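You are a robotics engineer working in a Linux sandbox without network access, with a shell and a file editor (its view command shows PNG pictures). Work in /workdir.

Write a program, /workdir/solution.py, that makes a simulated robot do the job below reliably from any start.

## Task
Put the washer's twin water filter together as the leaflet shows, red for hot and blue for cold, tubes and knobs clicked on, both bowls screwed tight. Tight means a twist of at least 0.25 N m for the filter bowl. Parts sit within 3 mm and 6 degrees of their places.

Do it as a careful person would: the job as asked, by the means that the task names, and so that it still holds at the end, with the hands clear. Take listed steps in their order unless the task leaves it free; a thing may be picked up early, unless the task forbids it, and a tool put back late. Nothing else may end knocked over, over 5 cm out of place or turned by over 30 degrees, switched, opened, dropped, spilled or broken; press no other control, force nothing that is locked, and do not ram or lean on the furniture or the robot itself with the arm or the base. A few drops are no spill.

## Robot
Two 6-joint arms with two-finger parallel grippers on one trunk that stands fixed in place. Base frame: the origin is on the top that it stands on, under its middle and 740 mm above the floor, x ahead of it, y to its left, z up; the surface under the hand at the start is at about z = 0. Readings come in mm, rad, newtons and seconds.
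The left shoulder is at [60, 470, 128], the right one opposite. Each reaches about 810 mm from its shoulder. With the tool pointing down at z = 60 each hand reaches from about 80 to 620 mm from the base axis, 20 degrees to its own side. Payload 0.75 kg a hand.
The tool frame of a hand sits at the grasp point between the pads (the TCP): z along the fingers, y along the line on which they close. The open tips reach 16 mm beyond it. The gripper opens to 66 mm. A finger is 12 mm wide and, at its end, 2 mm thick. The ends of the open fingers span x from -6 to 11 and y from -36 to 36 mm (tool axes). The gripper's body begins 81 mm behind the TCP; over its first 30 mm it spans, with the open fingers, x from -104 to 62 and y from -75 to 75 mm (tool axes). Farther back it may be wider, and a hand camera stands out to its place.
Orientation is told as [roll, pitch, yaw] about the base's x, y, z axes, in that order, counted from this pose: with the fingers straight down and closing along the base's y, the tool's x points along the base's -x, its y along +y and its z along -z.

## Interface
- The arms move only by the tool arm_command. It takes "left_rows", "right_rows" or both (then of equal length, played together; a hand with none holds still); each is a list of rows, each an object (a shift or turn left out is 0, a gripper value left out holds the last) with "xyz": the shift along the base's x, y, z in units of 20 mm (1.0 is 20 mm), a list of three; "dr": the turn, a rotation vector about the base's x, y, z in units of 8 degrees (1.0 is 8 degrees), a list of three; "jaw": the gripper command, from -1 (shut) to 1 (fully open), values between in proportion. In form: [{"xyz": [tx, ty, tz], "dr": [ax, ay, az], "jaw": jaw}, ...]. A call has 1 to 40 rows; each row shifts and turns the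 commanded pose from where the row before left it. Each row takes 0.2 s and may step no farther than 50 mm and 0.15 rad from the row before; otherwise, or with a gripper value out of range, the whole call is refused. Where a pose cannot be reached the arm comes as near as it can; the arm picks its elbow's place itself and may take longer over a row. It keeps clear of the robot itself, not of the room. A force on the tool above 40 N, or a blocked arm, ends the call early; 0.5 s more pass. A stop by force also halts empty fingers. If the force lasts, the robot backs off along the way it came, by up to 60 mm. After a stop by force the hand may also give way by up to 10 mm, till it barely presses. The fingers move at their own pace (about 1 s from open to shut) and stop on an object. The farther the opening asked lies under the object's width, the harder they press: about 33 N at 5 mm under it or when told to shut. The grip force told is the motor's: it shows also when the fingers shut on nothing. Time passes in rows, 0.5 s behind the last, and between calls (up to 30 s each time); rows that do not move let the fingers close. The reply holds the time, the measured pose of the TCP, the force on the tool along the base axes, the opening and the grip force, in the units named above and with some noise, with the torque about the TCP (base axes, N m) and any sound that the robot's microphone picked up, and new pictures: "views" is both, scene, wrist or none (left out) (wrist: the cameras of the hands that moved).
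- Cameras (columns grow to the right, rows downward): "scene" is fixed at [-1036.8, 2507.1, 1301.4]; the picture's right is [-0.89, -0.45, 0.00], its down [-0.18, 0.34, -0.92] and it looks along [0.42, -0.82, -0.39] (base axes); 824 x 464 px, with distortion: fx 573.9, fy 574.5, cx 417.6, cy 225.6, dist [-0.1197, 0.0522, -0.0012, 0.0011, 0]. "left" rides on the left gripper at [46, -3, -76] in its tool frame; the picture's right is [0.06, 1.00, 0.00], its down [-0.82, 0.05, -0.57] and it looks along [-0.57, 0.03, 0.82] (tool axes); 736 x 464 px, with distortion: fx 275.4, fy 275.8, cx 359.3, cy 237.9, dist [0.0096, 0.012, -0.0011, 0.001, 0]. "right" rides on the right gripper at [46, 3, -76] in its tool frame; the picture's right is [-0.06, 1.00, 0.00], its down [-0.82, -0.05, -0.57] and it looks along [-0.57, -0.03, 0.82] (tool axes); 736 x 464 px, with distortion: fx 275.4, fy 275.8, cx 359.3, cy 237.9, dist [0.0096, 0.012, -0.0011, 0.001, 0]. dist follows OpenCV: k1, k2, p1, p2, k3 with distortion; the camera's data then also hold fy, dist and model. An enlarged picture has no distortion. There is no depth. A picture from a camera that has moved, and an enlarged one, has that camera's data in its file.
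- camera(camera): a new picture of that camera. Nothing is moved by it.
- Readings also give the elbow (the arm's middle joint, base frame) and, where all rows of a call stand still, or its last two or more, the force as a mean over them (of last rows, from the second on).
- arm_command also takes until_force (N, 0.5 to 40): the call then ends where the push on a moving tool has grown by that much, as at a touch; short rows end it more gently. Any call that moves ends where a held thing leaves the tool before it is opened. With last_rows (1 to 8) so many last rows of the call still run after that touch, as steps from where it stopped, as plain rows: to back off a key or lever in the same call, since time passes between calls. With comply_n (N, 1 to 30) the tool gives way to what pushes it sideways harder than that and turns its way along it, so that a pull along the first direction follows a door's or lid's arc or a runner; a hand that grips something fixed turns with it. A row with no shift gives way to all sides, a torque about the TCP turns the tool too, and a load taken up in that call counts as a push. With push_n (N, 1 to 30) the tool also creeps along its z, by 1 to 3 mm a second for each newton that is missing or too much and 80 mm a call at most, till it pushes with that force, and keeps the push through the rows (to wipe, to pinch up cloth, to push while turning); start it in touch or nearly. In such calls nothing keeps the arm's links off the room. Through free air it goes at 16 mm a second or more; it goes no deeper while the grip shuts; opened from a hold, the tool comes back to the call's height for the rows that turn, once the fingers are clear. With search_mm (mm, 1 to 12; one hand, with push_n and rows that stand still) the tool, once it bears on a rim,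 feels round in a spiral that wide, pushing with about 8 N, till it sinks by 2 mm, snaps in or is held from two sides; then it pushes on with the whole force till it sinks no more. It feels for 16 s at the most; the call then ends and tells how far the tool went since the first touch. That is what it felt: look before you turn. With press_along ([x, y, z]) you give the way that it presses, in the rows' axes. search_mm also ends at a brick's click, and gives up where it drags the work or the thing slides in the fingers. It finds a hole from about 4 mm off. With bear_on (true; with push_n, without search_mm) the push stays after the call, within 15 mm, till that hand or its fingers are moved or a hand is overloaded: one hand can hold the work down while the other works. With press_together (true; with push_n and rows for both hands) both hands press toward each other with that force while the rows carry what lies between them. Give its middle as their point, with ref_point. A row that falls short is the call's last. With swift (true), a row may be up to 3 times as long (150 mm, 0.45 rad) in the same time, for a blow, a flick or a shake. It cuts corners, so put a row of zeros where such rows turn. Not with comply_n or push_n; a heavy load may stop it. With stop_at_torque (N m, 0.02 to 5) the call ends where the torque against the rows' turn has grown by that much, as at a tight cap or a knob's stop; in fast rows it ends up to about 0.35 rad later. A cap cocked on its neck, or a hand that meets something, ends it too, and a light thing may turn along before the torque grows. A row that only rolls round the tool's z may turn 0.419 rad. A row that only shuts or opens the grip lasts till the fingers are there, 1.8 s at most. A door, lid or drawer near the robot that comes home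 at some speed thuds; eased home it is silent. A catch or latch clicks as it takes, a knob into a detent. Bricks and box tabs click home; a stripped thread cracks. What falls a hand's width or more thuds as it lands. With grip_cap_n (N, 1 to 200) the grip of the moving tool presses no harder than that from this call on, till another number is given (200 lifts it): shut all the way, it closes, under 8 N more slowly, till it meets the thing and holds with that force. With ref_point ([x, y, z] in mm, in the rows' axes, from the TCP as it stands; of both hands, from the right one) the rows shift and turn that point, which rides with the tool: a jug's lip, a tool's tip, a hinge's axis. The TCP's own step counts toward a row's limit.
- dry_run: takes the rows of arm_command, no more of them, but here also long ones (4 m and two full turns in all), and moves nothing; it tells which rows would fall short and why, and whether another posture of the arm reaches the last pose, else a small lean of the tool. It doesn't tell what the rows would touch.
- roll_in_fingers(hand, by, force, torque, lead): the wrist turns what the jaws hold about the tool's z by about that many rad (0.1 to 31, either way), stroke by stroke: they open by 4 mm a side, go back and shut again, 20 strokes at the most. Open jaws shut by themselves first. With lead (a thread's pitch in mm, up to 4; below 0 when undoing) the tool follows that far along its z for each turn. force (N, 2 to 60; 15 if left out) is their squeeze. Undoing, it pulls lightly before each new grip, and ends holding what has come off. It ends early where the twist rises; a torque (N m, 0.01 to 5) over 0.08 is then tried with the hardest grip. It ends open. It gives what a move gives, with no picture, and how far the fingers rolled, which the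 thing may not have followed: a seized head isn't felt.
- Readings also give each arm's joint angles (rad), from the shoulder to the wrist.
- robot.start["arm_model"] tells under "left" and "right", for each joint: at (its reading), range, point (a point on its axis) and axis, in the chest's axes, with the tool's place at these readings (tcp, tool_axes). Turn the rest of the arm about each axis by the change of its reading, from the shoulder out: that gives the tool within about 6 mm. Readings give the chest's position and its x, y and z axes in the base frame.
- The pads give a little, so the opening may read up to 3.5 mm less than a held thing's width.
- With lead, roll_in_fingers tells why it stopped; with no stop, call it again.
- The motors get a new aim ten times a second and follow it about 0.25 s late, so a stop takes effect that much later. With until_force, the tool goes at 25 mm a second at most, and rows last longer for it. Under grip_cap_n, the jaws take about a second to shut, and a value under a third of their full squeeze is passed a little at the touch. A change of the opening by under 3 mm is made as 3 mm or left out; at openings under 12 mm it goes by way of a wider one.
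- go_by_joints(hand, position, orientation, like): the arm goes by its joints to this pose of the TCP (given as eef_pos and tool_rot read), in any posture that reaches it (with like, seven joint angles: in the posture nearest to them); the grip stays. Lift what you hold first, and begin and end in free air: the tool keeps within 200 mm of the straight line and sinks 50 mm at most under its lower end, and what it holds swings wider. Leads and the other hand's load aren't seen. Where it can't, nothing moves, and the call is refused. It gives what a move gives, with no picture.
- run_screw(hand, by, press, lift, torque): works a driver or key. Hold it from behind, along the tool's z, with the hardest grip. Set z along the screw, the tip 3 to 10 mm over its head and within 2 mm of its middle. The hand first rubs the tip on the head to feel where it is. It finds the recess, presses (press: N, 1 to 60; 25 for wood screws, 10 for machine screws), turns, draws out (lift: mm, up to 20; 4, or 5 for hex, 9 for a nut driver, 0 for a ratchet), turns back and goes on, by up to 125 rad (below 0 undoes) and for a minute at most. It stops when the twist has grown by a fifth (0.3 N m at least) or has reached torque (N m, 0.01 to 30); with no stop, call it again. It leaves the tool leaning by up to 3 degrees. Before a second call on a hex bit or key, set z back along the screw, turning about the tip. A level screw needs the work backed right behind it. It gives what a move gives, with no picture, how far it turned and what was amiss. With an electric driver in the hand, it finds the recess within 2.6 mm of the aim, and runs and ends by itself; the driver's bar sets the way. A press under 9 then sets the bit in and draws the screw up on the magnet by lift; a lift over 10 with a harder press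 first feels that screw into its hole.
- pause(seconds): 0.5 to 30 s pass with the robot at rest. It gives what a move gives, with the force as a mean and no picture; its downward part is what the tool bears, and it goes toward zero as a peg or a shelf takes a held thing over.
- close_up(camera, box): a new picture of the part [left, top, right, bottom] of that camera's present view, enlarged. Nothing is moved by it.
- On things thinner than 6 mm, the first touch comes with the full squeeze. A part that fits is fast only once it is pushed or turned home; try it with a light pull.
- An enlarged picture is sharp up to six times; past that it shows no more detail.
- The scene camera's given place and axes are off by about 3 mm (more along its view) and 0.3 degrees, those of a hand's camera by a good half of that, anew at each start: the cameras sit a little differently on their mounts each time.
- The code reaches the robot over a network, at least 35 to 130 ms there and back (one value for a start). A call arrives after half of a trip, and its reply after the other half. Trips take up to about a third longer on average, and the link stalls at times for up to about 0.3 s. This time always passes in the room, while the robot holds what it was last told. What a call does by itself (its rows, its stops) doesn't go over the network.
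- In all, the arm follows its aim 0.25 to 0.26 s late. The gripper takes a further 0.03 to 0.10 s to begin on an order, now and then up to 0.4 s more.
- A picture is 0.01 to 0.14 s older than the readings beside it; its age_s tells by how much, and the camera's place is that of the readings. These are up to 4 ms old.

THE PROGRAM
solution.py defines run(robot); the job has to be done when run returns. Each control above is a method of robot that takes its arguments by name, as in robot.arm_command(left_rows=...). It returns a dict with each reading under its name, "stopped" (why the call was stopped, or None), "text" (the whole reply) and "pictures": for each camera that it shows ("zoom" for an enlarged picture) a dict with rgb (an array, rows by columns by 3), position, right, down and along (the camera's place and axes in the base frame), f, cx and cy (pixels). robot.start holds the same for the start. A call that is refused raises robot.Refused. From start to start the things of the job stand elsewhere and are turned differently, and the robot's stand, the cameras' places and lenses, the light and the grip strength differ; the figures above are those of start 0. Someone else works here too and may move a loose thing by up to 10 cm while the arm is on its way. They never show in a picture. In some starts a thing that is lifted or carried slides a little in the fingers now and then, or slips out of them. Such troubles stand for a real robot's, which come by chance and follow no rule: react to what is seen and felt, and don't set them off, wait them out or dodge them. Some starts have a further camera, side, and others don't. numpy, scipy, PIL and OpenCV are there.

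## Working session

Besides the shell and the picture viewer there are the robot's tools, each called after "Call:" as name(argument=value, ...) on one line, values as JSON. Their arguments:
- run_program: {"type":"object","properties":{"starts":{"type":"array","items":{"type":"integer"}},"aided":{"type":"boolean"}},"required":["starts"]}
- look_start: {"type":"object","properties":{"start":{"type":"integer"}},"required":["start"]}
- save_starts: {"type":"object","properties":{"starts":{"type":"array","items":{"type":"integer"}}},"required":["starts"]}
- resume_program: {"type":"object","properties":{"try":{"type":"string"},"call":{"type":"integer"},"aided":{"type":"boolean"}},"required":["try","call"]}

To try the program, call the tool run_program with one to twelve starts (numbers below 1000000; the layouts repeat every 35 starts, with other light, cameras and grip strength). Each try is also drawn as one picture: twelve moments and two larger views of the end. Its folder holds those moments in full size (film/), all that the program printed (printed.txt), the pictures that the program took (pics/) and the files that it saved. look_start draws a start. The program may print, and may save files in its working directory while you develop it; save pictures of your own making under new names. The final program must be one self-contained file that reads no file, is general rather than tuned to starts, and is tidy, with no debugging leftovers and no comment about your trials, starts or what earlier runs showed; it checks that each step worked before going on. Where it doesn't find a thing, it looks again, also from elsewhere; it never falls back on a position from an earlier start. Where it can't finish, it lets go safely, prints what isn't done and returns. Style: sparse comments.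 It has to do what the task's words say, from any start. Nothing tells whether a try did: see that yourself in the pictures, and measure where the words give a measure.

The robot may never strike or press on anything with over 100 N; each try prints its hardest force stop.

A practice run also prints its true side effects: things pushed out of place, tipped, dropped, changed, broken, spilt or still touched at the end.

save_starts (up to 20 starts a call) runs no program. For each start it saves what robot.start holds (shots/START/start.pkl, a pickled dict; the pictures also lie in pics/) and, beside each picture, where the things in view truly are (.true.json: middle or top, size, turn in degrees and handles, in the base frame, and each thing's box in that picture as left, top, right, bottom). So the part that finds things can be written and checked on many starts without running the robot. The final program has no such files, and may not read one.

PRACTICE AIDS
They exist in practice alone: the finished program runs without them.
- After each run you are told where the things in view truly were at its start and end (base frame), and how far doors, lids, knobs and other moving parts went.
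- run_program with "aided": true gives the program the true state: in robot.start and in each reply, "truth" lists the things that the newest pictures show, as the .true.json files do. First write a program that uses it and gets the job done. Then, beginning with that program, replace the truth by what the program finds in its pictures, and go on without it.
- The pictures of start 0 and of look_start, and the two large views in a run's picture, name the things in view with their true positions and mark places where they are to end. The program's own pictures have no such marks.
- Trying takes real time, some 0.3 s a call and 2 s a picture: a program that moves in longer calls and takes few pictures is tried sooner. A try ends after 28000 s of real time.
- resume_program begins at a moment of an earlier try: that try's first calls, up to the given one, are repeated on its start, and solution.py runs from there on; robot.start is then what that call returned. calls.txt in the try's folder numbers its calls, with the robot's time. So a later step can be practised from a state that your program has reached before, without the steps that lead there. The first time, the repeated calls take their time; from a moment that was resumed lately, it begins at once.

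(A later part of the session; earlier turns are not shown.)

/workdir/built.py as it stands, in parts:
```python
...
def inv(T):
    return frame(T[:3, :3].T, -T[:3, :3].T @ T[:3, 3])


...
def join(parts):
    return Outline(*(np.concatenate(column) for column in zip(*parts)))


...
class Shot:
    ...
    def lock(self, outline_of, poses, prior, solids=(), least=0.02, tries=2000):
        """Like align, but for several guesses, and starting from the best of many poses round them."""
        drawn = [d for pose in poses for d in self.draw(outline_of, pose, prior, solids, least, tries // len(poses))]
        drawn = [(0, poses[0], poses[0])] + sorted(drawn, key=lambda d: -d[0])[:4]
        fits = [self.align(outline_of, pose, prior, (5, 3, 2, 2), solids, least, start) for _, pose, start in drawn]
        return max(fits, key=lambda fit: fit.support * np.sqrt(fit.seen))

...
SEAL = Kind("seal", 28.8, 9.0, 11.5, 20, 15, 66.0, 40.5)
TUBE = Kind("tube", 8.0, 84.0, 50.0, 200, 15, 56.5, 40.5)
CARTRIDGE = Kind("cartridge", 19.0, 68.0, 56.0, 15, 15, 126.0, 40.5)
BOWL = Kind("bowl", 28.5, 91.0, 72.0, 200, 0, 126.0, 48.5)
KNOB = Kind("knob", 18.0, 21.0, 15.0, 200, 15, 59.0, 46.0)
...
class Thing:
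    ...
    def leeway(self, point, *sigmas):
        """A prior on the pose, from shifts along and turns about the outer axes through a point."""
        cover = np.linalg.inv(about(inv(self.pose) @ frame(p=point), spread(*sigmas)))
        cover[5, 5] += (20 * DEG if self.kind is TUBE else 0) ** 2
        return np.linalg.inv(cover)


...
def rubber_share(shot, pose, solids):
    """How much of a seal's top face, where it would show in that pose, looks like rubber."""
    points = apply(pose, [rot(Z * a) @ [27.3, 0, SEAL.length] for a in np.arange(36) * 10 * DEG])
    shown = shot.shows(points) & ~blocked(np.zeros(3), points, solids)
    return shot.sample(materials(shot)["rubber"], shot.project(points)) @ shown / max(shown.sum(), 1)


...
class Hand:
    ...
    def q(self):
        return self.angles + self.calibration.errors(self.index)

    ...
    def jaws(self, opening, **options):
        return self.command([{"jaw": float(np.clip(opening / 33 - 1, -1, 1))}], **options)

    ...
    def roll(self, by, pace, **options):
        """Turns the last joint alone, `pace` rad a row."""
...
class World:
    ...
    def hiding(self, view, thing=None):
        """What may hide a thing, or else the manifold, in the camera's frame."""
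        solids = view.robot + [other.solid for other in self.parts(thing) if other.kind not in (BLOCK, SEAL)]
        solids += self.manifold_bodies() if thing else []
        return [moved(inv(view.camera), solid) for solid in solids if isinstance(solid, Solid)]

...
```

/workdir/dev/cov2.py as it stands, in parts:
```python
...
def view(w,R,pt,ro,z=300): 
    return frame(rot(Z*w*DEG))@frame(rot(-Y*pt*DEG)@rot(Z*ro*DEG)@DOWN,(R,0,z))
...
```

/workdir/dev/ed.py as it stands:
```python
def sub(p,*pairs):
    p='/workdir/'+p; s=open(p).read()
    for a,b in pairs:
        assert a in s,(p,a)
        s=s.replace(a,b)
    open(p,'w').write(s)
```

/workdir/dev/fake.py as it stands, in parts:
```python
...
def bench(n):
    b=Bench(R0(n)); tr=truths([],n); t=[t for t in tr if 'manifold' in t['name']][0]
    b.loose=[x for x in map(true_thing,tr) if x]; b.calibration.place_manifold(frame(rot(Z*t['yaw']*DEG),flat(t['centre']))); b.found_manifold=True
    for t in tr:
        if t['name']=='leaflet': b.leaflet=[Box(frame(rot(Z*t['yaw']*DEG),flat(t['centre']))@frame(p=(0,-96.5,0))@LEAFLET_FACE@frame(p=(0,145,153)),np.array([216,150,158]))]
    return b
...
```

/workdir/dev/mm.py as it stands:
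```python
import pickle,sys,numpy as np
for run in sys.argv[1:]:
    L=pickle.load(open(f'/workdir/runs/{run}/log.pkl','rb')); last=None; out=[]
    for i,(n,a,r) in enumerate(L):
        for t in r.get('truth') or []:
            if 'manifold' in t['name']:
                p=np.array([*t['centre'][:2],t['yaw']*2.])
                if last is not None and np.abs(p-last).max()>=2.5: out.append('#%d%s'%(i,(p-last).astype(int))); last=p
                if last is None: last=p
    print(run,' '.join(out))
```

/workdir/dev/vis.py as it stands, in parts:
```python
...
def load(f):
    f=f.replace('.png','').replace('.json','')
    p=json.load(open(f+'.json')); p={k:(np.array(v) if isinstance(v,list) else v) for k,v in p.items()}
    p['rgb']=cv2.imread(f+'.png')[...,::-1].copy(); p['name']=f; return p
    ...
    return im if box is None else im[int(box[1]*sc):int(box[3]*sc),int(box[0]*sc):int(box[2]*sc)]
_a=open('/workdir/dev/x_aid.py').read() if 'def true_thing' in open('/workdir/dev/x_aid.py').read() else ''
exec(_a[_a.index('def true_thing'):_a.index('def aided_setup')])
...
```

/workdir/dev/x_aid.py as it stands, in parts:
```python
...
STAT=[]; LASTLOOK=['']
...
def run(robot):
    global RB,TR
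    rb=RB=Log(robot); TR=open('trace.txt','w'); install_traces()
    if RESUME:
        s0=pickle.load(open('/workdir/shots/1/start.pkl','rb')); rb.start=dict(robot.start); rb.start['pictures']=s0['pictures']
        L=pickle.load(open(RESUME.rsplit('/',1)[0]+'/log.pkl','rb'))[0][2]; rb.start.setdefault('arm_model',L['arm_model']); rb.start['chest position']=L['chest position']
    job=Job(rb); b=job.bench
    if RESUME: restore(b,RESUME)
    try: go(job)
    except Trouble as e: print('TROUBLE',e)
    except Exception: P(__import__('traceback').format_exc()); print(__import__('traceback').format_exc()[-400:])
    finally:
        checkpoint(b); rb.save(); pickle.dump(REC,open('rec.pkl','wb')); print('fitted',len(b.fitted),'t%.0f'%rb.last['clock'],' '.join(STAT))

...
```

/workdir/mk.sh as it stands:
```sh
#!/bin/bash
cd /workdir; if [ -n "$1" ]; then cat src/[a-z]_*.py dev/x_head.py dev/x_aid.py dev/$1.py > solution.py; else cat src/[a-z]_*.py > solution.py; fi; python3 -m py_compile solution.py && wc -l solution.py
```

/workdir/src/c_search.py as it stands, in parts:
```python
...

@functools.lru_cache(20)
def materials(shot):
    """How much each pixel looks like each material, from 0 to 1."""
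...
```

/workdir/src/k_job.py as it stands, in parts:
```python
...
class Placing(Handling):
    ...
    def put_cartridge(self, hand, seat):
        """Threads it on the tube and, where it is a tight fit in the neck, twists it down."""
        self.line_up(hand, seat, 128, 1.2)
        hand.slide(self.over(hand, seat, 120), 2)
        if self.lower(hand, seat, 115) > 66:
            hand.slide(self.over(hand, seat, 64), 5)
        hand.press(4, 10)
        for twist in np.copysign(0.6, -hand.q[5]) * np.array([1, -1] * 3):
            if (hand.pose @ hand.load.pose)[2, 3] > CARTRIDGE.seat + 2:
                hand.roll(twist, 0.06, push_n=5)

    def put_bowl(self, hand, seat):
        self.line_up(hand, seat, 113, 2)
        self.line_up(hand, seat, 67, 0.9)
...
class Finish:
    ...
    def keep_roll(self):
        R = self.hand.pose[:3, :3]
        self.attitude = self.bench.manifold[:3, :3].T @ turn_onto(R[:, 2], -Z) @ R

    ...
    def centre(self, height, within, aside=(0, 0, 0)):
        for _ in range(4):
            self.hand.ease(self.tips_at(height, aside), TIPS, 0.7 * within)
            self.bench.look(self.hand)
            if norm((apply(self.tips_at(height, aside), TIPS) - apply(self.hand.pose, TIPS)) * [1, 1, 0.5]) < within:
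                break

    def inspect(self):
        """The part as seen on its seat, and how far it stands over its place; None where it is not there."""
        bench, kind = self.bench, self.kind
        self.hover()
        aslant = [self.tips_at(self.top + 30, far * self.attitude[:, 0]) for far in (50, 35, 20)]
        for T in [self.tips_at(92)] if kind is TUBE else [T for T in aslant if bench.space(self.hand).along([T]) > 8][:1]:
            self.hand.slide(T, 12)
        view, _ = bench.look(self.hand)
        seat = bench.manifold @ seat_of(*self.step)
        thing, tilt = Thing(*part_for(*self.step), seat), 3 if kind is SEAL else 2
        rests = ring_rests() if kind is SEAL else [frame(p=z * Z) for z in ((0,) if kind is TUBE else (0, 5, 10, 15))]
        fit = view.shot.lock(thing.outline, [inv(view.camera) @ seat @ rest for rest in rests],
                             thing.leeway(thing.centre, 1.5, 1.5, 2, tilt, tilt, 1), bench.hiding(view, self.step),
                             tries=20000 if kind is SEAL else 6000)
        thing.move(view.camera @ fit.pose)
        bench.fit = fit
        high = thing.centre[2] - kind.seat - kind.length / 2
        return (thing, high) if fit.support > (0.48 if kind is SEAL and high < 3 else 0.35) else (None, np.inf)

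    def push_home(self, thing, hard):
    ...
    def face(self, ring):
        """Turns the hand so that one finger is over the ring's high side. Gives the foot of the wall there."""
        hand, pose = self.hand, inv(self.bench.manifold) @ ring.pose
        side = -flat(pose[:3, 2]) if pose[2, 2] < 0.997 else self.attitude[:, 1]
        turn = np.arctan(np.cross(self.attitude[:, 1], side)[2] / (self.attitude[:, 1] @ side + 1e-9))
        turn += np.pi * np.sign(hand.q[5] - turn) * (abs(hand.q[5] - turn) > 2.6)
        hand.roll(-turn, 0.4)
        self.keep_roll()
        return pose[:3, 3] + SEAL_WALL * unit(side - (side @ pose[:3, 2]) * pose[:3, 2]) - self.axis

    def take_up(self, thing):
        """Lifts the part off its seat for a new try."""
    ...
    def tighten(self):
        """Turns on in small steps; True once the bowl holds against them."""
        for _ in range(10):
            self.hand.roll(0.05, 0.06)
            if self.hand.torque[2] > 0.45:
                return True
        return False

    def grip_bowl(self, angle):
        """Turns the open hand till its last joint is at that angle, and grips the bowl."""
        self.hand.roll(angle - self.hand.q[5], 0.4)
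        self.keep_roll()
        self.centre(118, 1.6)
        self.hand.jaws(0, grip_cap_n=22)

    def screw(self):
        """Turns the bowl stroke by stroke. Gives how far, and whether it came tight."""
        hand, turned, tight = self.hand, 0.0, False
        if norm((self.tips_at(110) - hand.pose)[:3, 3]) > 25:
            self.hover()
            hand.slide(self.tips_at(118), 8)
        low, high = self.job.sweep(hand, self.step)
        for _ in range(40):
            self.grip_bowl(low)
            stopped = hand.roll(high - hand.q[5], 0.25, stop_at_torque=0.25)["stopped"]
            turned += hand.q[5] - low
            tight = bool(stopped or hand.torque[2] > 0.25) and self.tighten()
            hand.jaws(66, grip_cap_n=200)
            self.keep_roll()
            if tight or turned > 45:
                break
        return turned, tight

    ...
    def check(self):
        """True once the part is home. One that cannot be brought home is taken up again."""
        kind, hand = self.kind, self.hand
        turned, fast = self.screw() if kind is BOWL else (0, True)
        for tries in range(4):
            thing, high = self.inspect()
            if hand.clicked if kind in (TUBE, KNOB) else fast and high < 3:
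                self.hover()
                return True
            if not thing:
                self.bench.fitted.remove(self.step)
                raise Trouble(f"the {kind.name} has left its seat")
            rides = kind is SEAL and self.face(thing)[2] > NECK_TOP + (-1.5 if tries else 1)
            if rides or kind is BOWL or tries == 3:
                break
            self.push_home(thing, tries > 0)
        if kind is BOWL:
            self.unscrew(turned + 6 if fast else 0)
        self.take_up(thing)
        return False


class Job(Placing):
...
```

```bash
cd /workdir && python3 - <<'E'
import sys,re; sys.path.insert(0,'dev')
from ed import sub
sub('src/k_job.py',
("""        for twist in np.copysign(0.6, -hand.q[5]) * np.array([1, -1] * 3):
            if (hand.pose @ hand.load.pose)[2, 3] > CARTRIDGE.seat + 2:
                hand.roll(twist, 0.06, push_n=5)
""","""        for twist in np.copysign(0.6, -hand.q[5]) * np.array([1, -1] * 3):
            down = (hand.pose @ hand.load.pose)[2, 3] < CARTRIDGE.seat + 3
            hand.roll(twist, 0.06, push_n=5)
            if down:
                break
"""),
("""        fit = view.shot.lock(thing.outline, [inv(view.camera) @ seat @ rest for rest in rests],
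                             thing.leeway(thing.centre, 1.5, 1.5, 2, tilt, tilt, 1), bench.hiding(view, self.step),
                             tries=20000 if kind is SEAL else 6000)
""","""        prior, solids = thing.leeway(thing.centre, 1.5, 1.5, 2, tilt, tilt, 1), bench.hiding(view, self.step)
        fit = view.shot.lock(thing.outline, [inv(view.camera) @ seat @ rest for rest in rests], prior, solids,
                             tries=20000 if kind is SEAL else 6000)
"""),
("""        high = thing.centre[2] - kind.seat - kind.length / 2
        return (thing, high) if fit.support > (0.48 if kind is SEAL and high < 3 else 0.35) else (None, np.inf)
""","""        there = fit.support > 0.33 and (kind is not SEAL or rubber_share(view.shot, fit.pose, solids) > 0.4)
        return (thing, thing.centre[2] - kind.seat - kind.length / 2) if there else (None, np.inf)
"""),
('''        for _ in range(10):
            self.hand.roll(0.05, 0.06)
            if self.hand.torque[2] > 0.45:''','''        self.hand.jaws(0, grip_cap_n=200)
        for _ in range(12):
            self.hand.roll(0.05, 0.06)
            if self.hand.torque[2] > 0.48:'''),
('''and grips the bowl."""''','''and grips the bowl; False if none is there."""'''),
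("""        self.hand.jaws(0, grip_cap_n=22)
""","""        self.hand.jaws(0, grip_cap_n=22)
        return self.hand.opening > 48
"""),
("""        for _ in range(40):
            self.grip_bowl(low)
            stopped""","""        while not tight and turned < 45 and self.grip_bowl(low):
            stopped"""),
("            turned += hand.q[5] - low\n","            turned += max(hand.q[5] - low, 1)\n"),
("""            self.keep_roll()
            if tight or turned > 45:
                break
""","""            self.keep_roll()
"""),
("""            if hand.clicked if kind in (TUBE, KNOB) else fast and high < 3:
""","""            if kind is BOWL:
                home = fast and (high < 3 if thing else turned > 15)
            else:
                home = hand.clicked if kind in (TUBE, KNOB) else high < (3 if tries else 1.5)
            if home:
"""),
)
E
./mk.sh all
```

```text
2022 solution.py
```

Call:
run_program(starts=[141,142,143,144,145,147,148,150,151,152], aided=true)

```text
start 141: the program ran to its end; ended at 880 s after 569 calls; force stops 0; side effects: none; picture: runs/033_start141/film.png
truly, at the start (base frame, mm): filter manifold middle [239.0, 24.0, 31.0], turned -88.0 degrees; bowl seal middle [205.0, 392.0, 5.0], turned -7.0 degrees; red cartridge middle [254.0, -238.0, 34.0], turned -44.0 degrees; bowl seal middle [517.0, -305.0, 5.0], turned 154.0 degrees; blue cartridge middle [384.0, 197.0, 34.0], turned -4.0 degrees; strainer tube middle [261.0, 280.0, 42.0], turned -57.0 degrees; filter bowl middle [416.0, 361.0, 28.0], turned -150.0 degrees; red valve knob middle [407.0, 254.0, 11.0], turned 82.0 degrees; strainer tube middle [426.0, -184.0, 42.0], turned -122.0 degrees; filter bowl middle [454.0, -48.0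, 28.0], turned -120.0 degrees; blue valve knob middle [390.0, -294.0, 11.0], turned 115.0 degrees; holder block middle [426.0, -184.0, 11.0], turned -122.0 degrees; holder block middle [261.0, 280.0, 11.0], turned -57.0 degrees; leaflet middle [640.0, 33.0, 133.0], turned -92.0 degrees
truly, at the end (base frame, mm): filter manifold middle [238.0, 27.0, 31.0], turned -87.0 degrees; bowl seal middle [236.0, 85.0, 44.0], turned 1.0 degrees; red cartridge middle [235.0, 85.0, 74.0], turned 179.0 degrees; bowl seal middle [242.0, -32.0, 44.0], turned -157.0 degrees; blue cartridge middle [240.0, -32.0, 75.0], turned 48.0 degrees; strainer tube middle [235.0, 84.0, 82.0], turned -54.0 degrees; filter bowl middle [235.0, 84.0, 94.0], turned -109.0 degrees; red valve knob middle [232.0, 154.0, 57.0], turned 35.0 degrees; strainer tube middle [241.0, -31.0, 82.0], turned -119.0 degrees; filter bowl middle [241.0, -31.0, 94.0], turned 100.0 degrees; blue valve knob middle [244.0, -101.0, 57.0], turned -179.0 degrees; holder block middle [262.0, 279.0, 11.0], turned -57.0 degrees; holder block middle [425.0, -184.0, 11.0], turned -122.0 degrees
fitted 10 t880 s high15 +push_home s t +push_home t +push_home c c b b b b k k

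start 142: the program ran to its end; ended at 873 s after 539 calls; force stops 0; side effects: none; picture: runs/033_start142/film.png
truly, at the start (base frame, mm): filter manifold middle [262.0, 24.0, 31.0], turned -89.0 degrees; bowl seal middle [202.0, 300.0, 5.0], turned -136.0 degrees; red cartridge middle [420.0, -233.0, 34.0], turned 26.0 degrees; bowl seal middle [112.0, -207.0, 5.0], turned -96.0 degrees; blue cartridge middle [216.0, 399.0, 34.0], turned 131.0 degrees; strainer tube middle [353.0, 314.0, 42.0], turned -83.0 degrees; filter bowl middle [391.0, 61.0, 28.0], turned -174.0 degrees; red valve knob middle [98.0, -22.0, 11.0], turned 146.0 degrees; strainer tube middle [255.0, -405.0, 42.0], turned -99.0 degrees; filter bowl middle [445.0, -353.0, 28.0], turned 57.0 degrees; blue valve knob middle [252.0, -195.0, 11.0], turned -104.0 degrees; leaflet middle [588.0, 27.0, 133.0], turned -96.0 degrees; holder block middle [353.0, 314.0, 11.0], turned -83.0 degrees; holder block middle [255.0, -405.0, 11.0], turned -99.0 degrees
truly, at the end (base frame, mm): filter manifold middle [262.0, 25.0, 31.0], turned -89.0 degrees; bowl seal middle [260.0, 82.0, 44.0], turned -128.0 degrees; red cartridge middle [261.0, 84.0, 74.0], turned 73.0 degrees; bowl seal middle [263.0, -33.0, 44.0], turned -135.0 degrees; blue cartridge middle [262.0, -34.0, 74.0], turned -159.0 degrees; strainer tube middle [261.0, 83.0, 82.0], turned -99.0 degrees; filter bowl middle [261.0, 83.0, 94.0], turned 26.0 degrees; red valve knob middle [260.0, 153.0, 57.0], turned 82.0 degrees; strainer tube middle [263.0, -33.0, 82.0], turned -59.0 degrees; filter bowl middle [263.0, -33.0, 94.0], turned -175.0 degrees; blue valve knob middle [264.0, -103.0, 57.0], turned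 -104.0 degrees; holder block middle [256.0, -404.0, 11.0], turned -99.0 degrees; holder block middle [352.0, 314.0, 11.0], turned -83.0 degrees
fitted 10 t873 s s high8 +push_home t t c c !the blue cartridge is not where it was#257 c b b b b k k high3

start 143: the program ran to its end; ended at 967 s after 589 calls; force stops 0; side effects: none; picture: runs/033_start143/film.png
truly, at the start (base frame, mm): filter manifold middle [266.0, -40.0, 31.0], turned 91.0 degrees; bowl seal middle [174.0, 267.0, 5.0], turned -28.0 degrees; red cartridge middle [249.0, -407.0, 34.0], turned 164.0 degrees; bowl seal middle [334.0, -265.0, 5.0], turned -13.0 degrees; blue cartridge middle [366.0, 398.0, 34.0], turned 7.0 degrees; strainer tube middle [445.0, 405.0, 42.0], turned -83.0 degrees; filter bowl middle [394.0, 140.0, 28.0], turned -165.0 degrees; red valve knob middle [194.0, 359.0, 11.0], turned -113.0 degrees; filter bowl middle [410.0, 13.0, 28.0], turned -127.0 degrees; blue valve knob middle [577.0, -243.0, 11.0], turned -82.0 degrees; holder block middle [247.0, -265.0, 11.0], turned -111.0 degrees; leaflet middle [615.0, 112.0, 133.0], turned -85.0 degrees; holder block middle [445.0, 405.0, 11.0], turned -83.0 degrees
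truly, at the end (base frame, mm): filter manifold middle [266.0, -40.0, 31.0], turned 91.0 degrees; bowl seal middle [266.0, 18.0, 44.0], turned -106.0 degrees; red cartridge middle [266.0, -97.0, 74.0], turned -99.0 degrees; bowl seal middle [266.0, -97.0, 44.0], turned 104.0 degrees; blue cartridge middle [265.0, 17.0, 74.0], turned -103.0 degrees; strainer tube middle [265.0, 18.0, 82.0], turned 164.0 degrees; filter bowl middle [265.0, 18.0, 94.0], turned -114.0 degrees; red valve knob middle [268.0, -168.0, 57.0], turned 36.0 degrees; strainer tube middle [267.0, -98.0, 82.0], turned -37.0 degrees; filter bowl middle [267.0, -98.0, 94.0], turned 62.0 degrees; blue valve knob middle [264.0, 88.0, 57.0], turned -56.0 degrees; holder block middle [445.0, 405.0, 11.0], turned -83.0 degrees; holder block middle [246.0, -263.0, 11.0], turned -112.0 degrees
fitted 10 t967 s s t t c c b b b b b !the bowl is not where it was#387 b k k k k

start 144: the program ran to its end; ended at 907 s after 565 calls; force stops 0; side effects: none; picture: runs/033_start144/film.png
truly, at the start (base frame, mm): filter manifold middle [305.0, 30.0, 31.0], turned -90.0 degrees; bowl seal middle [439.0, 166.0, 5.0], turned 120.0 degrees; red cartridge middle [95.0, -229.0, 34.0], turned -111.0 degrees; bowl seal middle [193.0, -219.0, 5.0], turned 91.0 degrees; blue cartridge middle [281.0, 387.0, 34.0], turned 42.0 degrees; strainer tube middle [404.0, 403.0, 42.0], turned -116.0 degrees; filter bowl middle [440.0, 37.0, 28.0], turned -64.0 degrees; red valve knob middle [161.0, 4.0, 11.0], turned 175.0 degrees; strainer tube middle [322.0, -241.0, 42.0], turned -104.0 degrees; filter bowl middle [444.0, -134.0, 28.0], turned -111.0 degrees; blue valve knob middle [400.0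, -218.0, 11.0], turned -88.0 degrees; holder block middle [322.0, -241.0, 11.0], turned -104.0 degrees; leaflet middle [618.0, 94.0, 133.0], turned -93.0 degrees; holder block middle [404.0, 403.0, 11.0], turned -116.0 degrees
truly, at the end (base frame, mm): filter manifold middle [302.0, 27.0, 31.0], turned -91.0 degrees; bowl seal middle [304.0, 84.0, 44.0], turned 75.0 degrees; red cartridge middle [303.0, 85.0, 74.0], turned -91.0 degrees; bowl seal middle [301.0, -31.0, 44.0], turned 78.0 degrees; blue cartridge middle [302.0, -31.0, 74.0], turned -4.0 degrees; strainer tube middle [303.0, 85.0, 82.0], turned -165.0 degrees; filter bowl middle [303.0, 85.0, 94.0], turned -8.0 degrees; red valve knob middle [304.0, 155.0, 57.0], turned 173.0 degrees; strainer tube middle [301.0, -31.0, 82.0], turned -84.0 degrees; filter bowl middle [301.0, -31.0, 94.0], turned 175.0 degrees; blue valve knob middle [300.0, -101.0, 57.0], turned -24.0 degrees; holder block middle [404.0, 403.0, 11.0], turned -116.0 degrees; holder block middle [322.0, -241.0, 11.0], turned -104.0 degrees
fitted 10 t907 s !the seal is not in the fingers#50 s s t t c c c b b b b b k k

start 145: the program ran to its end; ended at 870 s after 540 calls; force stops 0; side effects: none; picture: runs/033_start145/film.png
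truly, at the start (base frame, mm): filter manifold middle [221.0, 11.0, 31.0], turned -127.0 degrees; bowl seal middle [323.0, 448.0, 5.0], turned 36.0 degrees; red cartridge middle [413.0, -180.0, 34.0], turned 24.0 degrees; bowl seal middle [467.0, -91.0, 5.0], turned -74.0 degrees; blue cartridge middle [148.0, 257.0, 34.0], turned 116.0 degrees; strainer tube middle [384.0, 302.0, 42.0], turned -61.0 degrees; filter bowl middle [443.0, 110.0, 28.0], turned -17.0 degrees; red valve knob middle [301.0, 321.0, 11.0], turned -95.0 degrees; strainer tube middle [424.0, -307.0, 42.0], turned -101.0 degrees; filter bowl middle [245.0, -277.0, 28.0], turned 92.0 degrees; blue valve knob middle [333.0, -373.0, 11.0], turned 109.0 degrees; leaflet middle [625.0, 25.0, 133.0], turned -91.0 degrees; holder block middle [384.0, 302.0, 11.0], turned -61.0 degrees; holder block middle [424.0, -307.0, 11.0], turned -101.0 degrees
truly, at the end (base frame, mm): filter manifold middle [220.0, 9.0, 31.0], turned -127.0 degrees; bowl seal middle [255.0, 56.0, 44.0], turned -46.0 degrees; red cartridge middle [255.0, 56.0, 75.0], turned -84.0 degrees; bowl seal middle [184.0, -37.0, 44.0], turned -155.0 degrees; blue cartridge middle [186.0, -38.0, 74.0], turned 157.0 degrees; strainer tube middle [255.0, 56.0, 82.0], turned -117.0 degrees; filter bowl middle [255.0, 56.0, 94.0], turned -132.0 degrees; red valve knob middle [297.0, 112.0, 57.0], turned 169.0 degrees; strainer tube middle [185.0, -37.0, 82.0], turned -93.0 degrees; filter bowl middle [185.0, -37.0, 94.0], turned 89.0 degrees; blue valve knob middle [143.0, -93.0, 57.0], turned 145.0 degrees; holder block middle [386.0, 302.0, 11.0], turned -61.0 degrees; holder block middle [425.0, -307.0, 11.0], turned -101.0 degrees
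fitted 10 t870 s s high15 +push_home t t c c b b b b k k

start 147: the program ran to its end; ended at 909 s after 566 calls; force stops 0; side effects: none; picture: runs/033_start147/film.png
truly, at the start (base frame, mm): filter manifold middle [286.0, 38.0, 31.0], turned -92.0 degrees; bowl seal middle [306.0, 485.0, 5.0], turned -98.0 degrees; red cartridge middle [233.0, -362.0, 34.0], turned 146.0 degrees; bowl seal middle [456.0, 6.0, 5.0], turned 36.0 degrees; blue cartridge middle [249.0, 335.0, 34.0], turned 71.0 degrees; strainer tube middle [399.0, 403.0, 42.0], turned -83.0 degrees; filter bowl middle [143.0, 85.0, 28.0], turned -151.0 degrees; red valve knob middle [408.0, 134.0, 11.0], turned -96.0 degrees; strainer tube middle [500.0, -199.0, 42.0], turned -96.0 degrees; filter bowl middle [401.0, -102.0, 28.0], turned 174.0 degrees; blue valve knob middle [155.0, -218.0, 11.0], turned 120.0 degrees; leaflet middle [635.0, 69.0, 133.0], turned -87.0 degrees; holder block middle [500.0, -199.0, 11.0], turned -96.0 degrees; holder block middle [399.0, 403.0, 11.0], turned -83.0 degrees
truly, at the end (base frame, mm): filter manifold middle [283.0, 40.0, 31.0], turned -91.0 degrees; bowl seal middle [285.0, 98.0, 44.0], turned -176.0 degrees; red cartridge middle [284.0, 99.0, 74.0], turned -162.0 degrees; bowl seal middle [283.0, -18.0, 44.0], turned -52.0 degrees; blue cartridge middle [281.0, -19.0, 74.0], turned 166.0 degrees; strainer tube middle [284.0, 98.0, 82.0], turned -135.0 degrees; filter bowl middle [284.0, 98.0, 94.0], turned -31.0 degrees; red valve knob middle [286.0, 168.0, 57.0], turned 171.0 degrees; strainer tube middle [281.0, -18.0, 82.0], turned -78.0 degrees; filter bowl middle [281.0, -18.0, 94.0], turned -53.0 degrees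; blue valve knob middle [280.0, -88.0, 57.0], turned 129.0 degrees; holder block middle [403.0, 403.0, 11.0], turned -83.0 degrees; holder block middle [500.0, -199.0, 11.0], turned -96.0 degrees
fitted 10 t909 s s s t t c c c b b b b k k

start 148: the program ran to its end; ended at 879 s after 565 calls; force stops 0; side effects: none; picture: runs/033_start148/film.png
truly, at the start (base frame, mm): filter manifold middle [305.0, -20.0, 31.0], turned -90.0 degrees; bowl seal middle [439.0, 35.0, 5.0], turned -172.0 degrees; red cartridge middle [343.0, -292.0, 34.0], turned 13.0 degrees; bowl seal middle [166.0, -107.0, 5.0], turned -96.0 degrees; blue cartridge middle [182.0, 84.0, 34.0], turned 151.0 degrees; strainer tube middle [314.0, 346.0, 42.0], turned -121.0 degrees; filter bowl middle [444.0, -131.0, 28.0], turned 24.0 degrees; red valve knob middle [387.0, 242.0, 11.0], turned 25.0 degrees; strainer tube middle [261.0, -308.0, 42.0], turned -87.0 degrees; filter bowl middle [307.0, -412.0, 28.0], turned -30.0 degrees; blue valve knob middle [421.0, -297.0, 11.0], turned 164.0 degrees; holder block middle [261.0, -308.0, 11.0], turned -87.0 degrees; holder block middle [314.0, 346.0, 11.0], turned -121.0 degrees
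truly, at the end (base frame, mm): filter manifold middle [304.0, -20.0, 31.0], turned -90.0 degrees; bowl seal middle [305.0, 39.0, 44.0], turned 104.0 degrees; red cartridge middle [304.0, 39.0, 74.0], turned -100.0 degrees; bowl seal middle [303.0, -77.0, 44.0], turned -134.0 degrees; blue cartridge middle [304.0, -77.0, 75.0], turned 162.0 degrees; strainer tube middle [304.0, 38.0, 82.0], turned -156.0 degrees; filter bowl middle [304.0, 38.0, 94.0], turned -140.0 degrees; red valve knob middle [304.0, 108.0, 57.0], turned -36.0 degrees; strainer tube middle [303.0, -78.0, 82.0], turned -77.0 degrees; filter bowl middle [303.0, -78.0, 94.0], turned -147.0 degrees; blue valve knob middle [303.0, -148.0, 57.0], turned -132.0 degrees; holder block middle [315.0, 346.0, 11.0], turned -121.0 degrees; holder block middle [263.0, -308.0, 11.0], turned -87.0 degrees
fitted 10 t879 s s s t +push_home t c c b b b b k k

start 150: the program ran to its end; ended at 858 s after 541 calls; force stops 0; side effects: none; picture: runs/033_start150/film.png
truly, at the start (base frame, mm): filter manifold middle [245.0, -29.0, 31.0], turned -53.0 degrees; bowl seal middle [206.0, 280.0, 5.0], turned -174.0 degrees; red cartridge middle [324.0, -247.0, 34.0], turned 100.0 degrees; bowl seal middle [256.0, -410.0, 5.0], turned 14.0 degrees; blue cartridge middle [312.0, 226.0, 34.0], turned 179.0 degrees; strainer tube middle [382.0, 357.0, 42.0], turned -70.0 degrees; filter bowl middle [380.0, 180.0, 46.0], turned -90.0 degrees; red valve knob middle [450.0, 243.0, 11.0], turned 19.0 degrees; strainer tube middle [293.0, -331.0, 42.0], turned -82.0 degrees; filter bowl middle [467.0, -316.0, 28.0], turned 104.0 degrees; blue valve knob middle [90.0, -262.0, 11.0], turned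 26.0 degrees; leaflet middle [598.0, -2.0, 133.0], turned -93.0 degrees; holder block middle [293.0, -331.0, 11.0], turned -82.0 degrees; holder block middle [382.0, 357.0, 11.0], turned -70.0 degrees
truly, at the end (base frame, mm): filter manifold middle [245.0, -29.0, 31.0], turned -53.0 degrees; bowl seal middle [209.0, 16.0, 44.0], turned -122.0 degrees; red cartridge middle [210.0, 17.0, 74.0], turned 98.0 degrees; bowl seal middle [281.0, -75.0, 44.0], turned 75.0 degrees; blue cartridge middle [280.0, -76.0, 74.0], turned -146.0 degrees; strainer tube middle [210.0, 17.0, 82.0], turned -67.0 degrees; filter bowl middle [210.0, 17.0, 94.0], turned -101.0 degrees; red valve knob middle [168.0, 73.0, 57.0], turned -19.0 degrees; strainer tube middle [281.0, -75.0, 82.0], turned -37.0 degrees; filter bowl middle [281.0, -75.0, 94.0], turned 86.0 degrees; blue valve knob middle [323.0, -131.0, 57.0], turned 73.0 degrees; holder block middle [294.0, -331.0, 11.0], turned -82.0 degrees; holder block middle [381.0, 357.0, 11.0], turned -70.0 degrees
fitted 10 t858 s s !the seal is not where it was#83 s t t c c c b b b k k

start 151: the program ran to its end; ended at 915 s after 592 calls; force stops 0; side effects: none; picture: runs/033_start151/film.png
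truly, at the start (base frame, mm): filter manifold middle [204.0, -26.0, 31.0], turned -76.0 degrees; bowl seal middle [76.0, 270.0, 5.0], turned 30.0 degrees; red cartridge middle [538.0, -222.0, 34.0], turned 172.0 degrees; bowl seal middle [263.0, -447.0, 5.0], turned 159.0 degrees; blue cartridge middle [353.0, 421.0, 34.0], turned 2.0 degrees; strainer tube middle [357.0, 345.0, 42.0], turned -118.0 degrees; filter bowl middle [423.0, 18.0, 28.0], turned 53.0 degrees; red valve knob middle [415.0, 201.0, 11.0], turned -117.0 degrees; strainer tube middle [361.0, -319.0, 42.0], turned -122.0 degrees; filter bowl middle [351.0, -111.0, 28.0], turned 179.0 degrees; blue valve knob middle [124.0, -304.0, 11.0], turned 14.0 degrees; holder block middle [361.0, -319.0, 11.0], turned -122.0 degrees; leaflet middle [625.0, 97.0, 133.0], turned -95.0 degrees; holder block middle [357.0, 345.0, 11.0], turned -118.0 degrees
truly, at the end (base frame, mm): filter manifold middle [204.0, -26.0, 31.0], turned -76.0 degrees; bowl seal middle [189.0, 30.0, 44.0], turned 78.0 degrees; red cartridge middle [189.0, 29.0, 74.0], turned 144.0 degrees; blue cartridge middle [218.0, -83.0, 74.0], turned 87.0 degrees; strainer tube middle [190.0, 30.0, 82.0], turned -110.0 degrees; filter bowl middle [190.0, 30.0, 94.0], turned -122.0 degrees; red valve knob middle [173.0, 98.0, 57.0], turned -163.0 degrees; strainer tube middle [217.0, -83.0, 82.0], turned -82.0 degrees; filter bowl middle [217.0, -83.0, 94.0], turned 117.0 degrees; blue valve knob middle [234.0, -151.0, 57.0], turned 42.0 degrees; holder block middle [357.0, 345.0, 11.0], turned -118.0 degrees; holder block middle [359.0, -319.0, 11.0], turned -122.0 degrees
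fitted 10 t915 s s t t c c high9 +push_home high5 +push_home b b b b b k k

start 152: the program did not end by itself; ended at 298 s after 199 calls; force stops 0; side effects: wf core blue is still touched; picture: runs/033_start152/film.png
truly, at the start (base frame, mm): filter manifold middle [187.0, 14.0, 31.0], turned -106.0 degrees; bowl seal middle [262.0, 331.0, 5.0], turned -135.0 degrees; red cartridge middle [206.0, -325.0, 34.0], turned 11.0 degrees; bowl seal middle [271.0, -212.0, 5.0], turned 98.0 degrees; blue cartridge middle [346.0, 289.0, 34.0], turned -4.0 degrees; strainer tube middle [404.0, 417.0, 42.0], turned -85.0 degrees; filter bowl middle [357.0, 183.0, 28.0], turned -163.0 degrees; red valve knob middle [459.0, 319.0, 11.0], turned -93.0 degrees; strainer tube middle [364.0, -296.0, 42.0], turned -66.0 degrees; filter bowl middle [341.0, -421.0, 28.0], turned -91.0 degrees; blue valve knob middle [491.0, -222.0, 11.0], turned -6.0 degrees; holder block middle [364.0, -296.0, 11.0], turned -66.0 degrees; leaflet middle [603.0, 35.0, 133.0], turned -90.0 degrees; holder block middle [404.0, 417.0, 11.0], turned -85.0 degrees
truly, at the end (base frame, mm): filter manifold middle [186.0, 24.0, 31.0], turned -105.0 degrees; bowl seal middle [200.0, 79.0, 45.0], turned -143.0 degrees; red cartridge middle [206.0, -325.0, 34.0], turned 11.0 degrees; bowl seal middle [171.0, -32.0, 49.0], turned 78.0 degrees; blue cartridge middle [346.0, 289.0, 34.0], turned -4.0 degrees; strainer tube middle [201.0, 79.0, 82.0], turned -139.0 degrees; filter bowl middle [357.0, 183.0, 28.0], turned -163.0 degrees; red valve knob middle [459.0, 319.0, 11.0], turned -93.0 degrees; strainer tube middle [170.0, -35.0, 187.0], turned -60.0 degrees; filter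 bowl middle [341.0, -421.0, 28.0], turned -91.0 degrees; blue valve knob middle [491.0, -222.0, 11.0], turned -6.0 degrees; holder block middle [402.0, 416.0, 11.0], turned -85.0 degrees; holder block middle [364.0, -296.0, 11.0], turned -66.0 degrees; leaflet middle [603.0, 35.0, 133.0], turned -90.0 degrees
```

```bash
cd /workdir; ls runs/033_start152 | head -20; cat runs/033_start152/printed.txt | tail -20; tail -5 runs/033_start152/calls.txt | cut -c1-200; grep -v -E "steer|update" runs/033_start152/trace.txt | cut -c1-170 | sed "s/'head pan, tilt: [^']*'//" | tail -52
```

```text
calls.txt
ck155.pkl
ck187.pkl
ck37.pkl
ck82.pkl
film
film.png
pics
printed.txt
solution.py
trace.txt
195 291.3 s arm_command
196 292.7 s arm_command
197 293.5 s arm_command
198 297.3 s arm_command
199 298.1 s arm_command
== seal red #37 t66
PICK #37 seal left [265. 331.   5.] tilt 0 grip 0
 sight #40 seal 0.80/178 [266.95 329.94   7.7 ] T[262 331   5]/0
 sight #42 seal 0.86/159 [267.01 329.66   7.29] T[262 331   5]/0
 load #51 1.00/99 [ 3.44 26.3  17.42] [ 0.01 -0.01 -1.  ] w 4.3
  foot #53 [ -2.09   0.52 141.36] l 0.89 m 0.83/371 chi 6 [-58.7  -1.6 145.8] R[-58.9  -1.3 146. ]/12
  foot #55 [ 1.36 -0.8  75.8 ] l 0.81 m 0.87/305 chi 0 [-58.4   2.   80.2] R[-58.8   1.9  80. ]/12
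  foot #58 [-0.38 -0.3  69.29] l 0.82 m 0.89/294 chi 1 [-61.2   2.2  73.7] R[-61.    2.3  74. ]/12
  letgo #74 R[-58.2  -0.1  60. ]/10
  after R[-57.7  -2.   45. ]/0
 inspect #80 seal 0.66/109 high 0.8 R[-57.7  -2.   45. ]/0
== seal blue #82 t138
PICK #82 seal right [ 276. -215.    5.] tilt 0 grip 0
 sight #85 seal 0.72/178 [ 277.29 -209.32    3.95] T[ 271 -212    5]/0
 sight #87 seal 0.70/161 [ 277.09 -209.56    4.26] T[ 271 -212    5]/0
 load #97 1.00/95 [  3.48 -26.22  15.66] [ 0.01  0.01 -1.  ] w 4.3
  foot #99 [  2.66   0.87 144.45] l 0.72 m 0.85/228 chi 9 [ 57.    3.  148.9] R[ 58.1   4.2 150. ]/12
  foot #101 [ 0.64 -4.51 76.38] l 0.61 m 0.76/194 chi 8 [62.8  2.6 80.8] R[62.5  3.4 81. ]/12
  foot #106 [ 1.09 -0.25 70.49] l 0.56 m 0.74/197 chi 1 [60.8  4.5 74.9] R[61.  5. 74.]/13
  letgo #119 R[58.2  0.1 59. ]/10
  after R[58.2  0.1 59. ]/10
 inspect #125 seal 0.73/143 high 14.3 R[58.2  0.1 59. ]/10
 push_home #126
  press 14 z67.2 #147 t213 F [-1.9, -4.5, 18.3] Tz -0.08 w 51.0 1.1 []
 inspect #153 seal 0.75/96 high 2.9 R[57.3 -0.2 49. ]/9
== tube red #155 t223
PICK #155 tube left [409. 417.  42.] tilt 0 grip 0
 sight #158 tube 1.00/102 [410.35 416.21  43.24] T[404 417  42]/0
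 sight #160 tube 0.99/101 [410.34 416.83  42.79] T[404 417  42]/0
 load #165 0.97/86 [ 0.7   0.08 15.57] [-0.01 -0.01 -1.  ] w 14.5
  foot #167 [  1.13  -1.08 146.45] l 0.98 m 0.84/382 chi 2 [-56.9   1.5 188.5] R[-57.6   1.2 190. ]/0
  foot #169 [-3.59  1.9  66.19] l 0.97 m 0.91/249 chi 2 [-59.3  -3.6 108.2] R[-60.   -4.7 109. ]/1
  foot #173 [-0.19 -0.17 59.17] l 0.96 m 0.91/243 chi 1 [-57.8   0.1 101.2] R[-58.  -1. 102.]/1
  press 4 z97.7 #175 t255 F [-0.8, 0.0, 7.2] Tz 0.01 w 14.2 33.8 []
  foot #176 [ 0.54 -0.35 40.67] l 0.95 m 0.90/220 chi 0 [-57.4   1.2  82.7] R[-57.3   0.2  83. ]/0
  press 15 z96.9 #177 t259 F [-0.4, -0.4, 16.7] Tz 0.06 w 14.2 33.2 []
  SOUND #178 ['heard: snap']
  press 24 z87.8 #178 t261 F [-1.5, 3.4, 20.5] Tz 0.0 w 14.2 32.9 [, 'heard: snap']
 inspect #184 tube 0.83/102 high -0.1 R[-57.    0.3  82. ]/0
== tube blue #187 t277
PICK #187 tube right [ 372. -293.   42.] tilt 0 grip 0
 sight #190 tube 0.91/103 [ 365.93 -297.9    39.83] T[ 364 -296   42]/0
 sight #192 tube 0.87/101 [ 366.54 -297.92   40.25] T[ 364 -296   42]/0
 load #197 0.96/90 [ 0.78  0.01 15.56] [-0.02  0.01 -1.  ] w 14.5
```

```bash
cd /workdir && free -m; cat /sys/fs/cgroup/memory.max /sys/fs/cgroup/memory.events /sys/fs/cgroup/memory.peak 2>/dev/null; dmesg 2>/dev/null | tail -5; df -h /workdir | tail -1; du -sh runs; wc -c runs/033_start152/printed.txt; ls -la --time-style=full-iso runs/033_start152 | cut -c30-; ls -la --time-style=full-iso runs/033_start152/pics | tail -3| cut -c30-; ls -la --time-style=full-iso runs/033_start1[45]*/log.pkl | cut -c30-
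```

```text
               total        used        free      shared  buff/cache   available
Mem:            3984         364        3606          13         245        3620
Swap:              0           0           0
/dev/vda        252G  5.3G   76G   7% /
3.7G	runs
0 runs/033_start152/printed.txt

4096 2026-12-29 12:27:51.523327259 +0000 .
4096 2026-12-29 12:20:27.579311033 +0000 ..
4616 1970-01-01 00:00:00.000000000 +0000 calls.txt
8773 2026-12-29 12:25:48.610556033 +0000 ck155.pkl
8769 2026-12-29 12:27:00.591910473 +0000 ck187.pkl
9093 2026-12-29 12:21:59.378949996 +0000 ck37.pkl
8933 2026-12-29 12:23:41.109079153 +0000 ck82.pkl
4096 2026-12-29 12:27:51.219327247 +0000 film
6927 1970-01-01 00:00:00.000000000 +0000 film.png
4096 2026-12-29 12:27:27.987883970 +0000 pics
   0 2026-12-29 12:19:44.975181508 +0000 printed.txt
9051 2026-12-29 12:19:44.420571511 +0000 solution.py
3660 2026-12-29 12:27:20.831326137 +0000 trace.txt
78 1970-01-01 00:00:00.000000000 +0000 229_right.png
71 1970-01-01 00:00:00.000000000 +0000 231_right.json
41 1970-01-01 00:00:00.000000000 +0000 231_right.png
173 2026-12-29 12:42:21.347359050 +0000 runs/033_start141/log.pkl
266 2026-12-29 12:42:03.823358409 +0000 runs/033_start142/log.pkl
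896 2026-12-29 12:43:42.551362018 +0000 runs/033_start143/log.pkl
648 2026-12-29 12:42:57.703360379 +0000 runs/033_start144/log.pkl
315 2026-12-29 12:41:06.787356325 +0000 runs/033_start145/log.pkl
301 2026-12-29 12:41:50.419357919 +0000 runs/033_start147/log.pkl
685 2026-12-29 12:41:13.575356573 +0000 runs/033_start148/log.pkl
767 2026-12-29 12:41:35.959357391 +0000 runs/033_start150/log.pkl
232 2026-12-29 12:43:03.819360602 +0000 runs/033_start151/log.pkl
```

```bash
cd /workdir && python3 - <<'E'
import sys,re; sys.path.insert(0,'dev')
from ed import sub
sub('src/c_search.py',('@functools.lru_cache(20)\n',''))
sub('src/k_job.py',("high < (3 if tries else 1.5)","high < (1.5 if tries < 2 else 3)"))
sub('dev/x_aid.py',("'t%.0f'%rb.last['clock'],' '.join(STAT))","'%dMB'%(__import__('resource').getrusage(0).ru_maxrss/1e3),' '.join(STAT))"))
E
python3 dev/mm.py $(cd runs; ls -d 033_start14* 033_start15[01] 032_*); awk '/== cartridge blue/{f=1} /== bowl/{f=0} f' runs/033_start151/trace.txt | grep -E "press|roll|insp|foot|!!" | cut -c1-120; grep -B6 -A3 "not in the fingers" runs/033_start144/trace.txt | cut -c1-150; grep -B8 -A6 "not where" runs/033_start143/trace.txt | cut -c1-150
```

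```text
032_start105 #624[-2 -3  0]
032_start114 #445[-5  2 -2]
032_start124 #172[-2  3  0]
032_start127 
032_start128 
032_start135 
033_start141 #169[-1  3  2]
033_start142 
033_start143 
033_start144 #465[-3 -3 -2]
033_start145 
033_start147 #383[-2  3  2]
033_start148 
033_start150 
033_start151 
  foot #236 [ -4.91  16.65 153.87] l 0.71 m 0.84/370 chi 2 [ 41.8  -1.2 187.8] R[ 41.7  -2.2 187. ]/2
  foot #238 [  2.66   3.06 127.17] l 0.70 m 0.80/347 chi 3 [ 56.2   3.4 161.2] R[ 56.3   2.5 161. ]/1
  foot #247 [ -1.6    0.41 125.76] l 0.74 m 0.83/348 chi 1 [ 57.6  -0.7 159.7] R[ 57.2  -1.9 159. ]/1
  foot #253 [ -0.72   0.02 128.3 ] l 0.73 m 0.83/344 chi 1 [ 58.1   0.1 162.3] R[ 57.5  -0.9 162. ]/1
  press 4 z170.4 #255 t387 F [3.6, -12.6, 2.4] Tz 0.0 w 36.3 13.2 
  foot #256 [ 0.64  4.51 93.72] l 0.82 m 0.76/343 chi 1 [ 55.5   0.9 127.7] R[ 57.5  -0.9 128. ]/0
  press 4 z139.3 #258 t392 F [4.1, -11.1, 4.1] Tz 0.0 w 36.3 13.4 
  roll #259 0.60 q6 -1.99 Tz 0.10 F [-1.5  6.7  7.4] z 133.9  
  roll #261 0.60 q6 -1.98 Tz 0.11 F [-2.9  8.9  6.4] z 121.0  
  roll #263 0.60 q6 -2.06 Tz 0.01 F [-1.1  2.4 -0.9] z 121.9 stopped in row 11 (left hand): the held  
 inspect #270 cartridge 0.91/81 high 8.8 R[57.7  0.  83. ]/1
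  press 20 z131.4 #285 t434 F [-1.4, 8.1, 20.8] Tz -0.2 w 26.4 1.0 
 inspect #290 cartridge 0.88/81 high 5.1 R[58.7 -0.2 81. ]/1
 inspect #305 cartridge 0.91/81 high -0.7 R[58.7 -0.2 74. ]/1
 update #37 14 itu:0.71 itu:0.81 missing []
== seal red #37 t66
PICK #37 seal left [441. 160.   4.] tilt 0 grip 0
 update #40 1 cse:0.80 missing []
 sight #40 seal 0.81/172 [446.57 163.04   4.28] T[439 166   5]/0
 sight #42 seal 0.90/158 [446.99 162.85   3.76] T[439 166   5]/0
!! sight_load #50 the seal is not in the fingers
RECOVER #50
 update #62 3 cbl:1.00 cca:0.77 ckn:0.92 cca:0.72 cbo:0.66 cbo:0.66 cse:0.88 missing []
== seal red #62 t126
 load #376 0.73/161 [-14.36  -0.03  18.95] [ 0.87  0.   -0.5 ] w 55.7
  press 3 z68.2 #378 t626 F [-0.2, 0.4, 6.3] Tz -0.03 w 55.7 33.1 
 sight #382 bowl 0.81/184 [380.59 219.78  44.86] T[387 221  46]/0
== bowl blue #383 t632
PICK #383 bowl left [381. 220.  45.] tilt 2 grip 0
 update #385 1 cbl:0.81 cbo:0.74 missing []
 sight #385 bowl 0.73/185 [379.79 220.52  45.98] T[387 221  46]/0
 sight #387 bowl 0.00/185 [379.79 220.52  45.98] T[319 287  46]/0
!! pick #387 the bowl is not where it was
RECOVER #387
 update #400 3 cbl:0.93 ckn:1.00 ckn:1.00 cbo:0.00 missing []
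== bowl blue #400 t661
PICK #400 bowl left [310. 286.  45.] tilt 0 grip 0
 update #402 1 cbo:0.75 missing []
 sight #402 bowl 0.74/184 [310.37 286.52  45.48] T[319 287  46]/0
```

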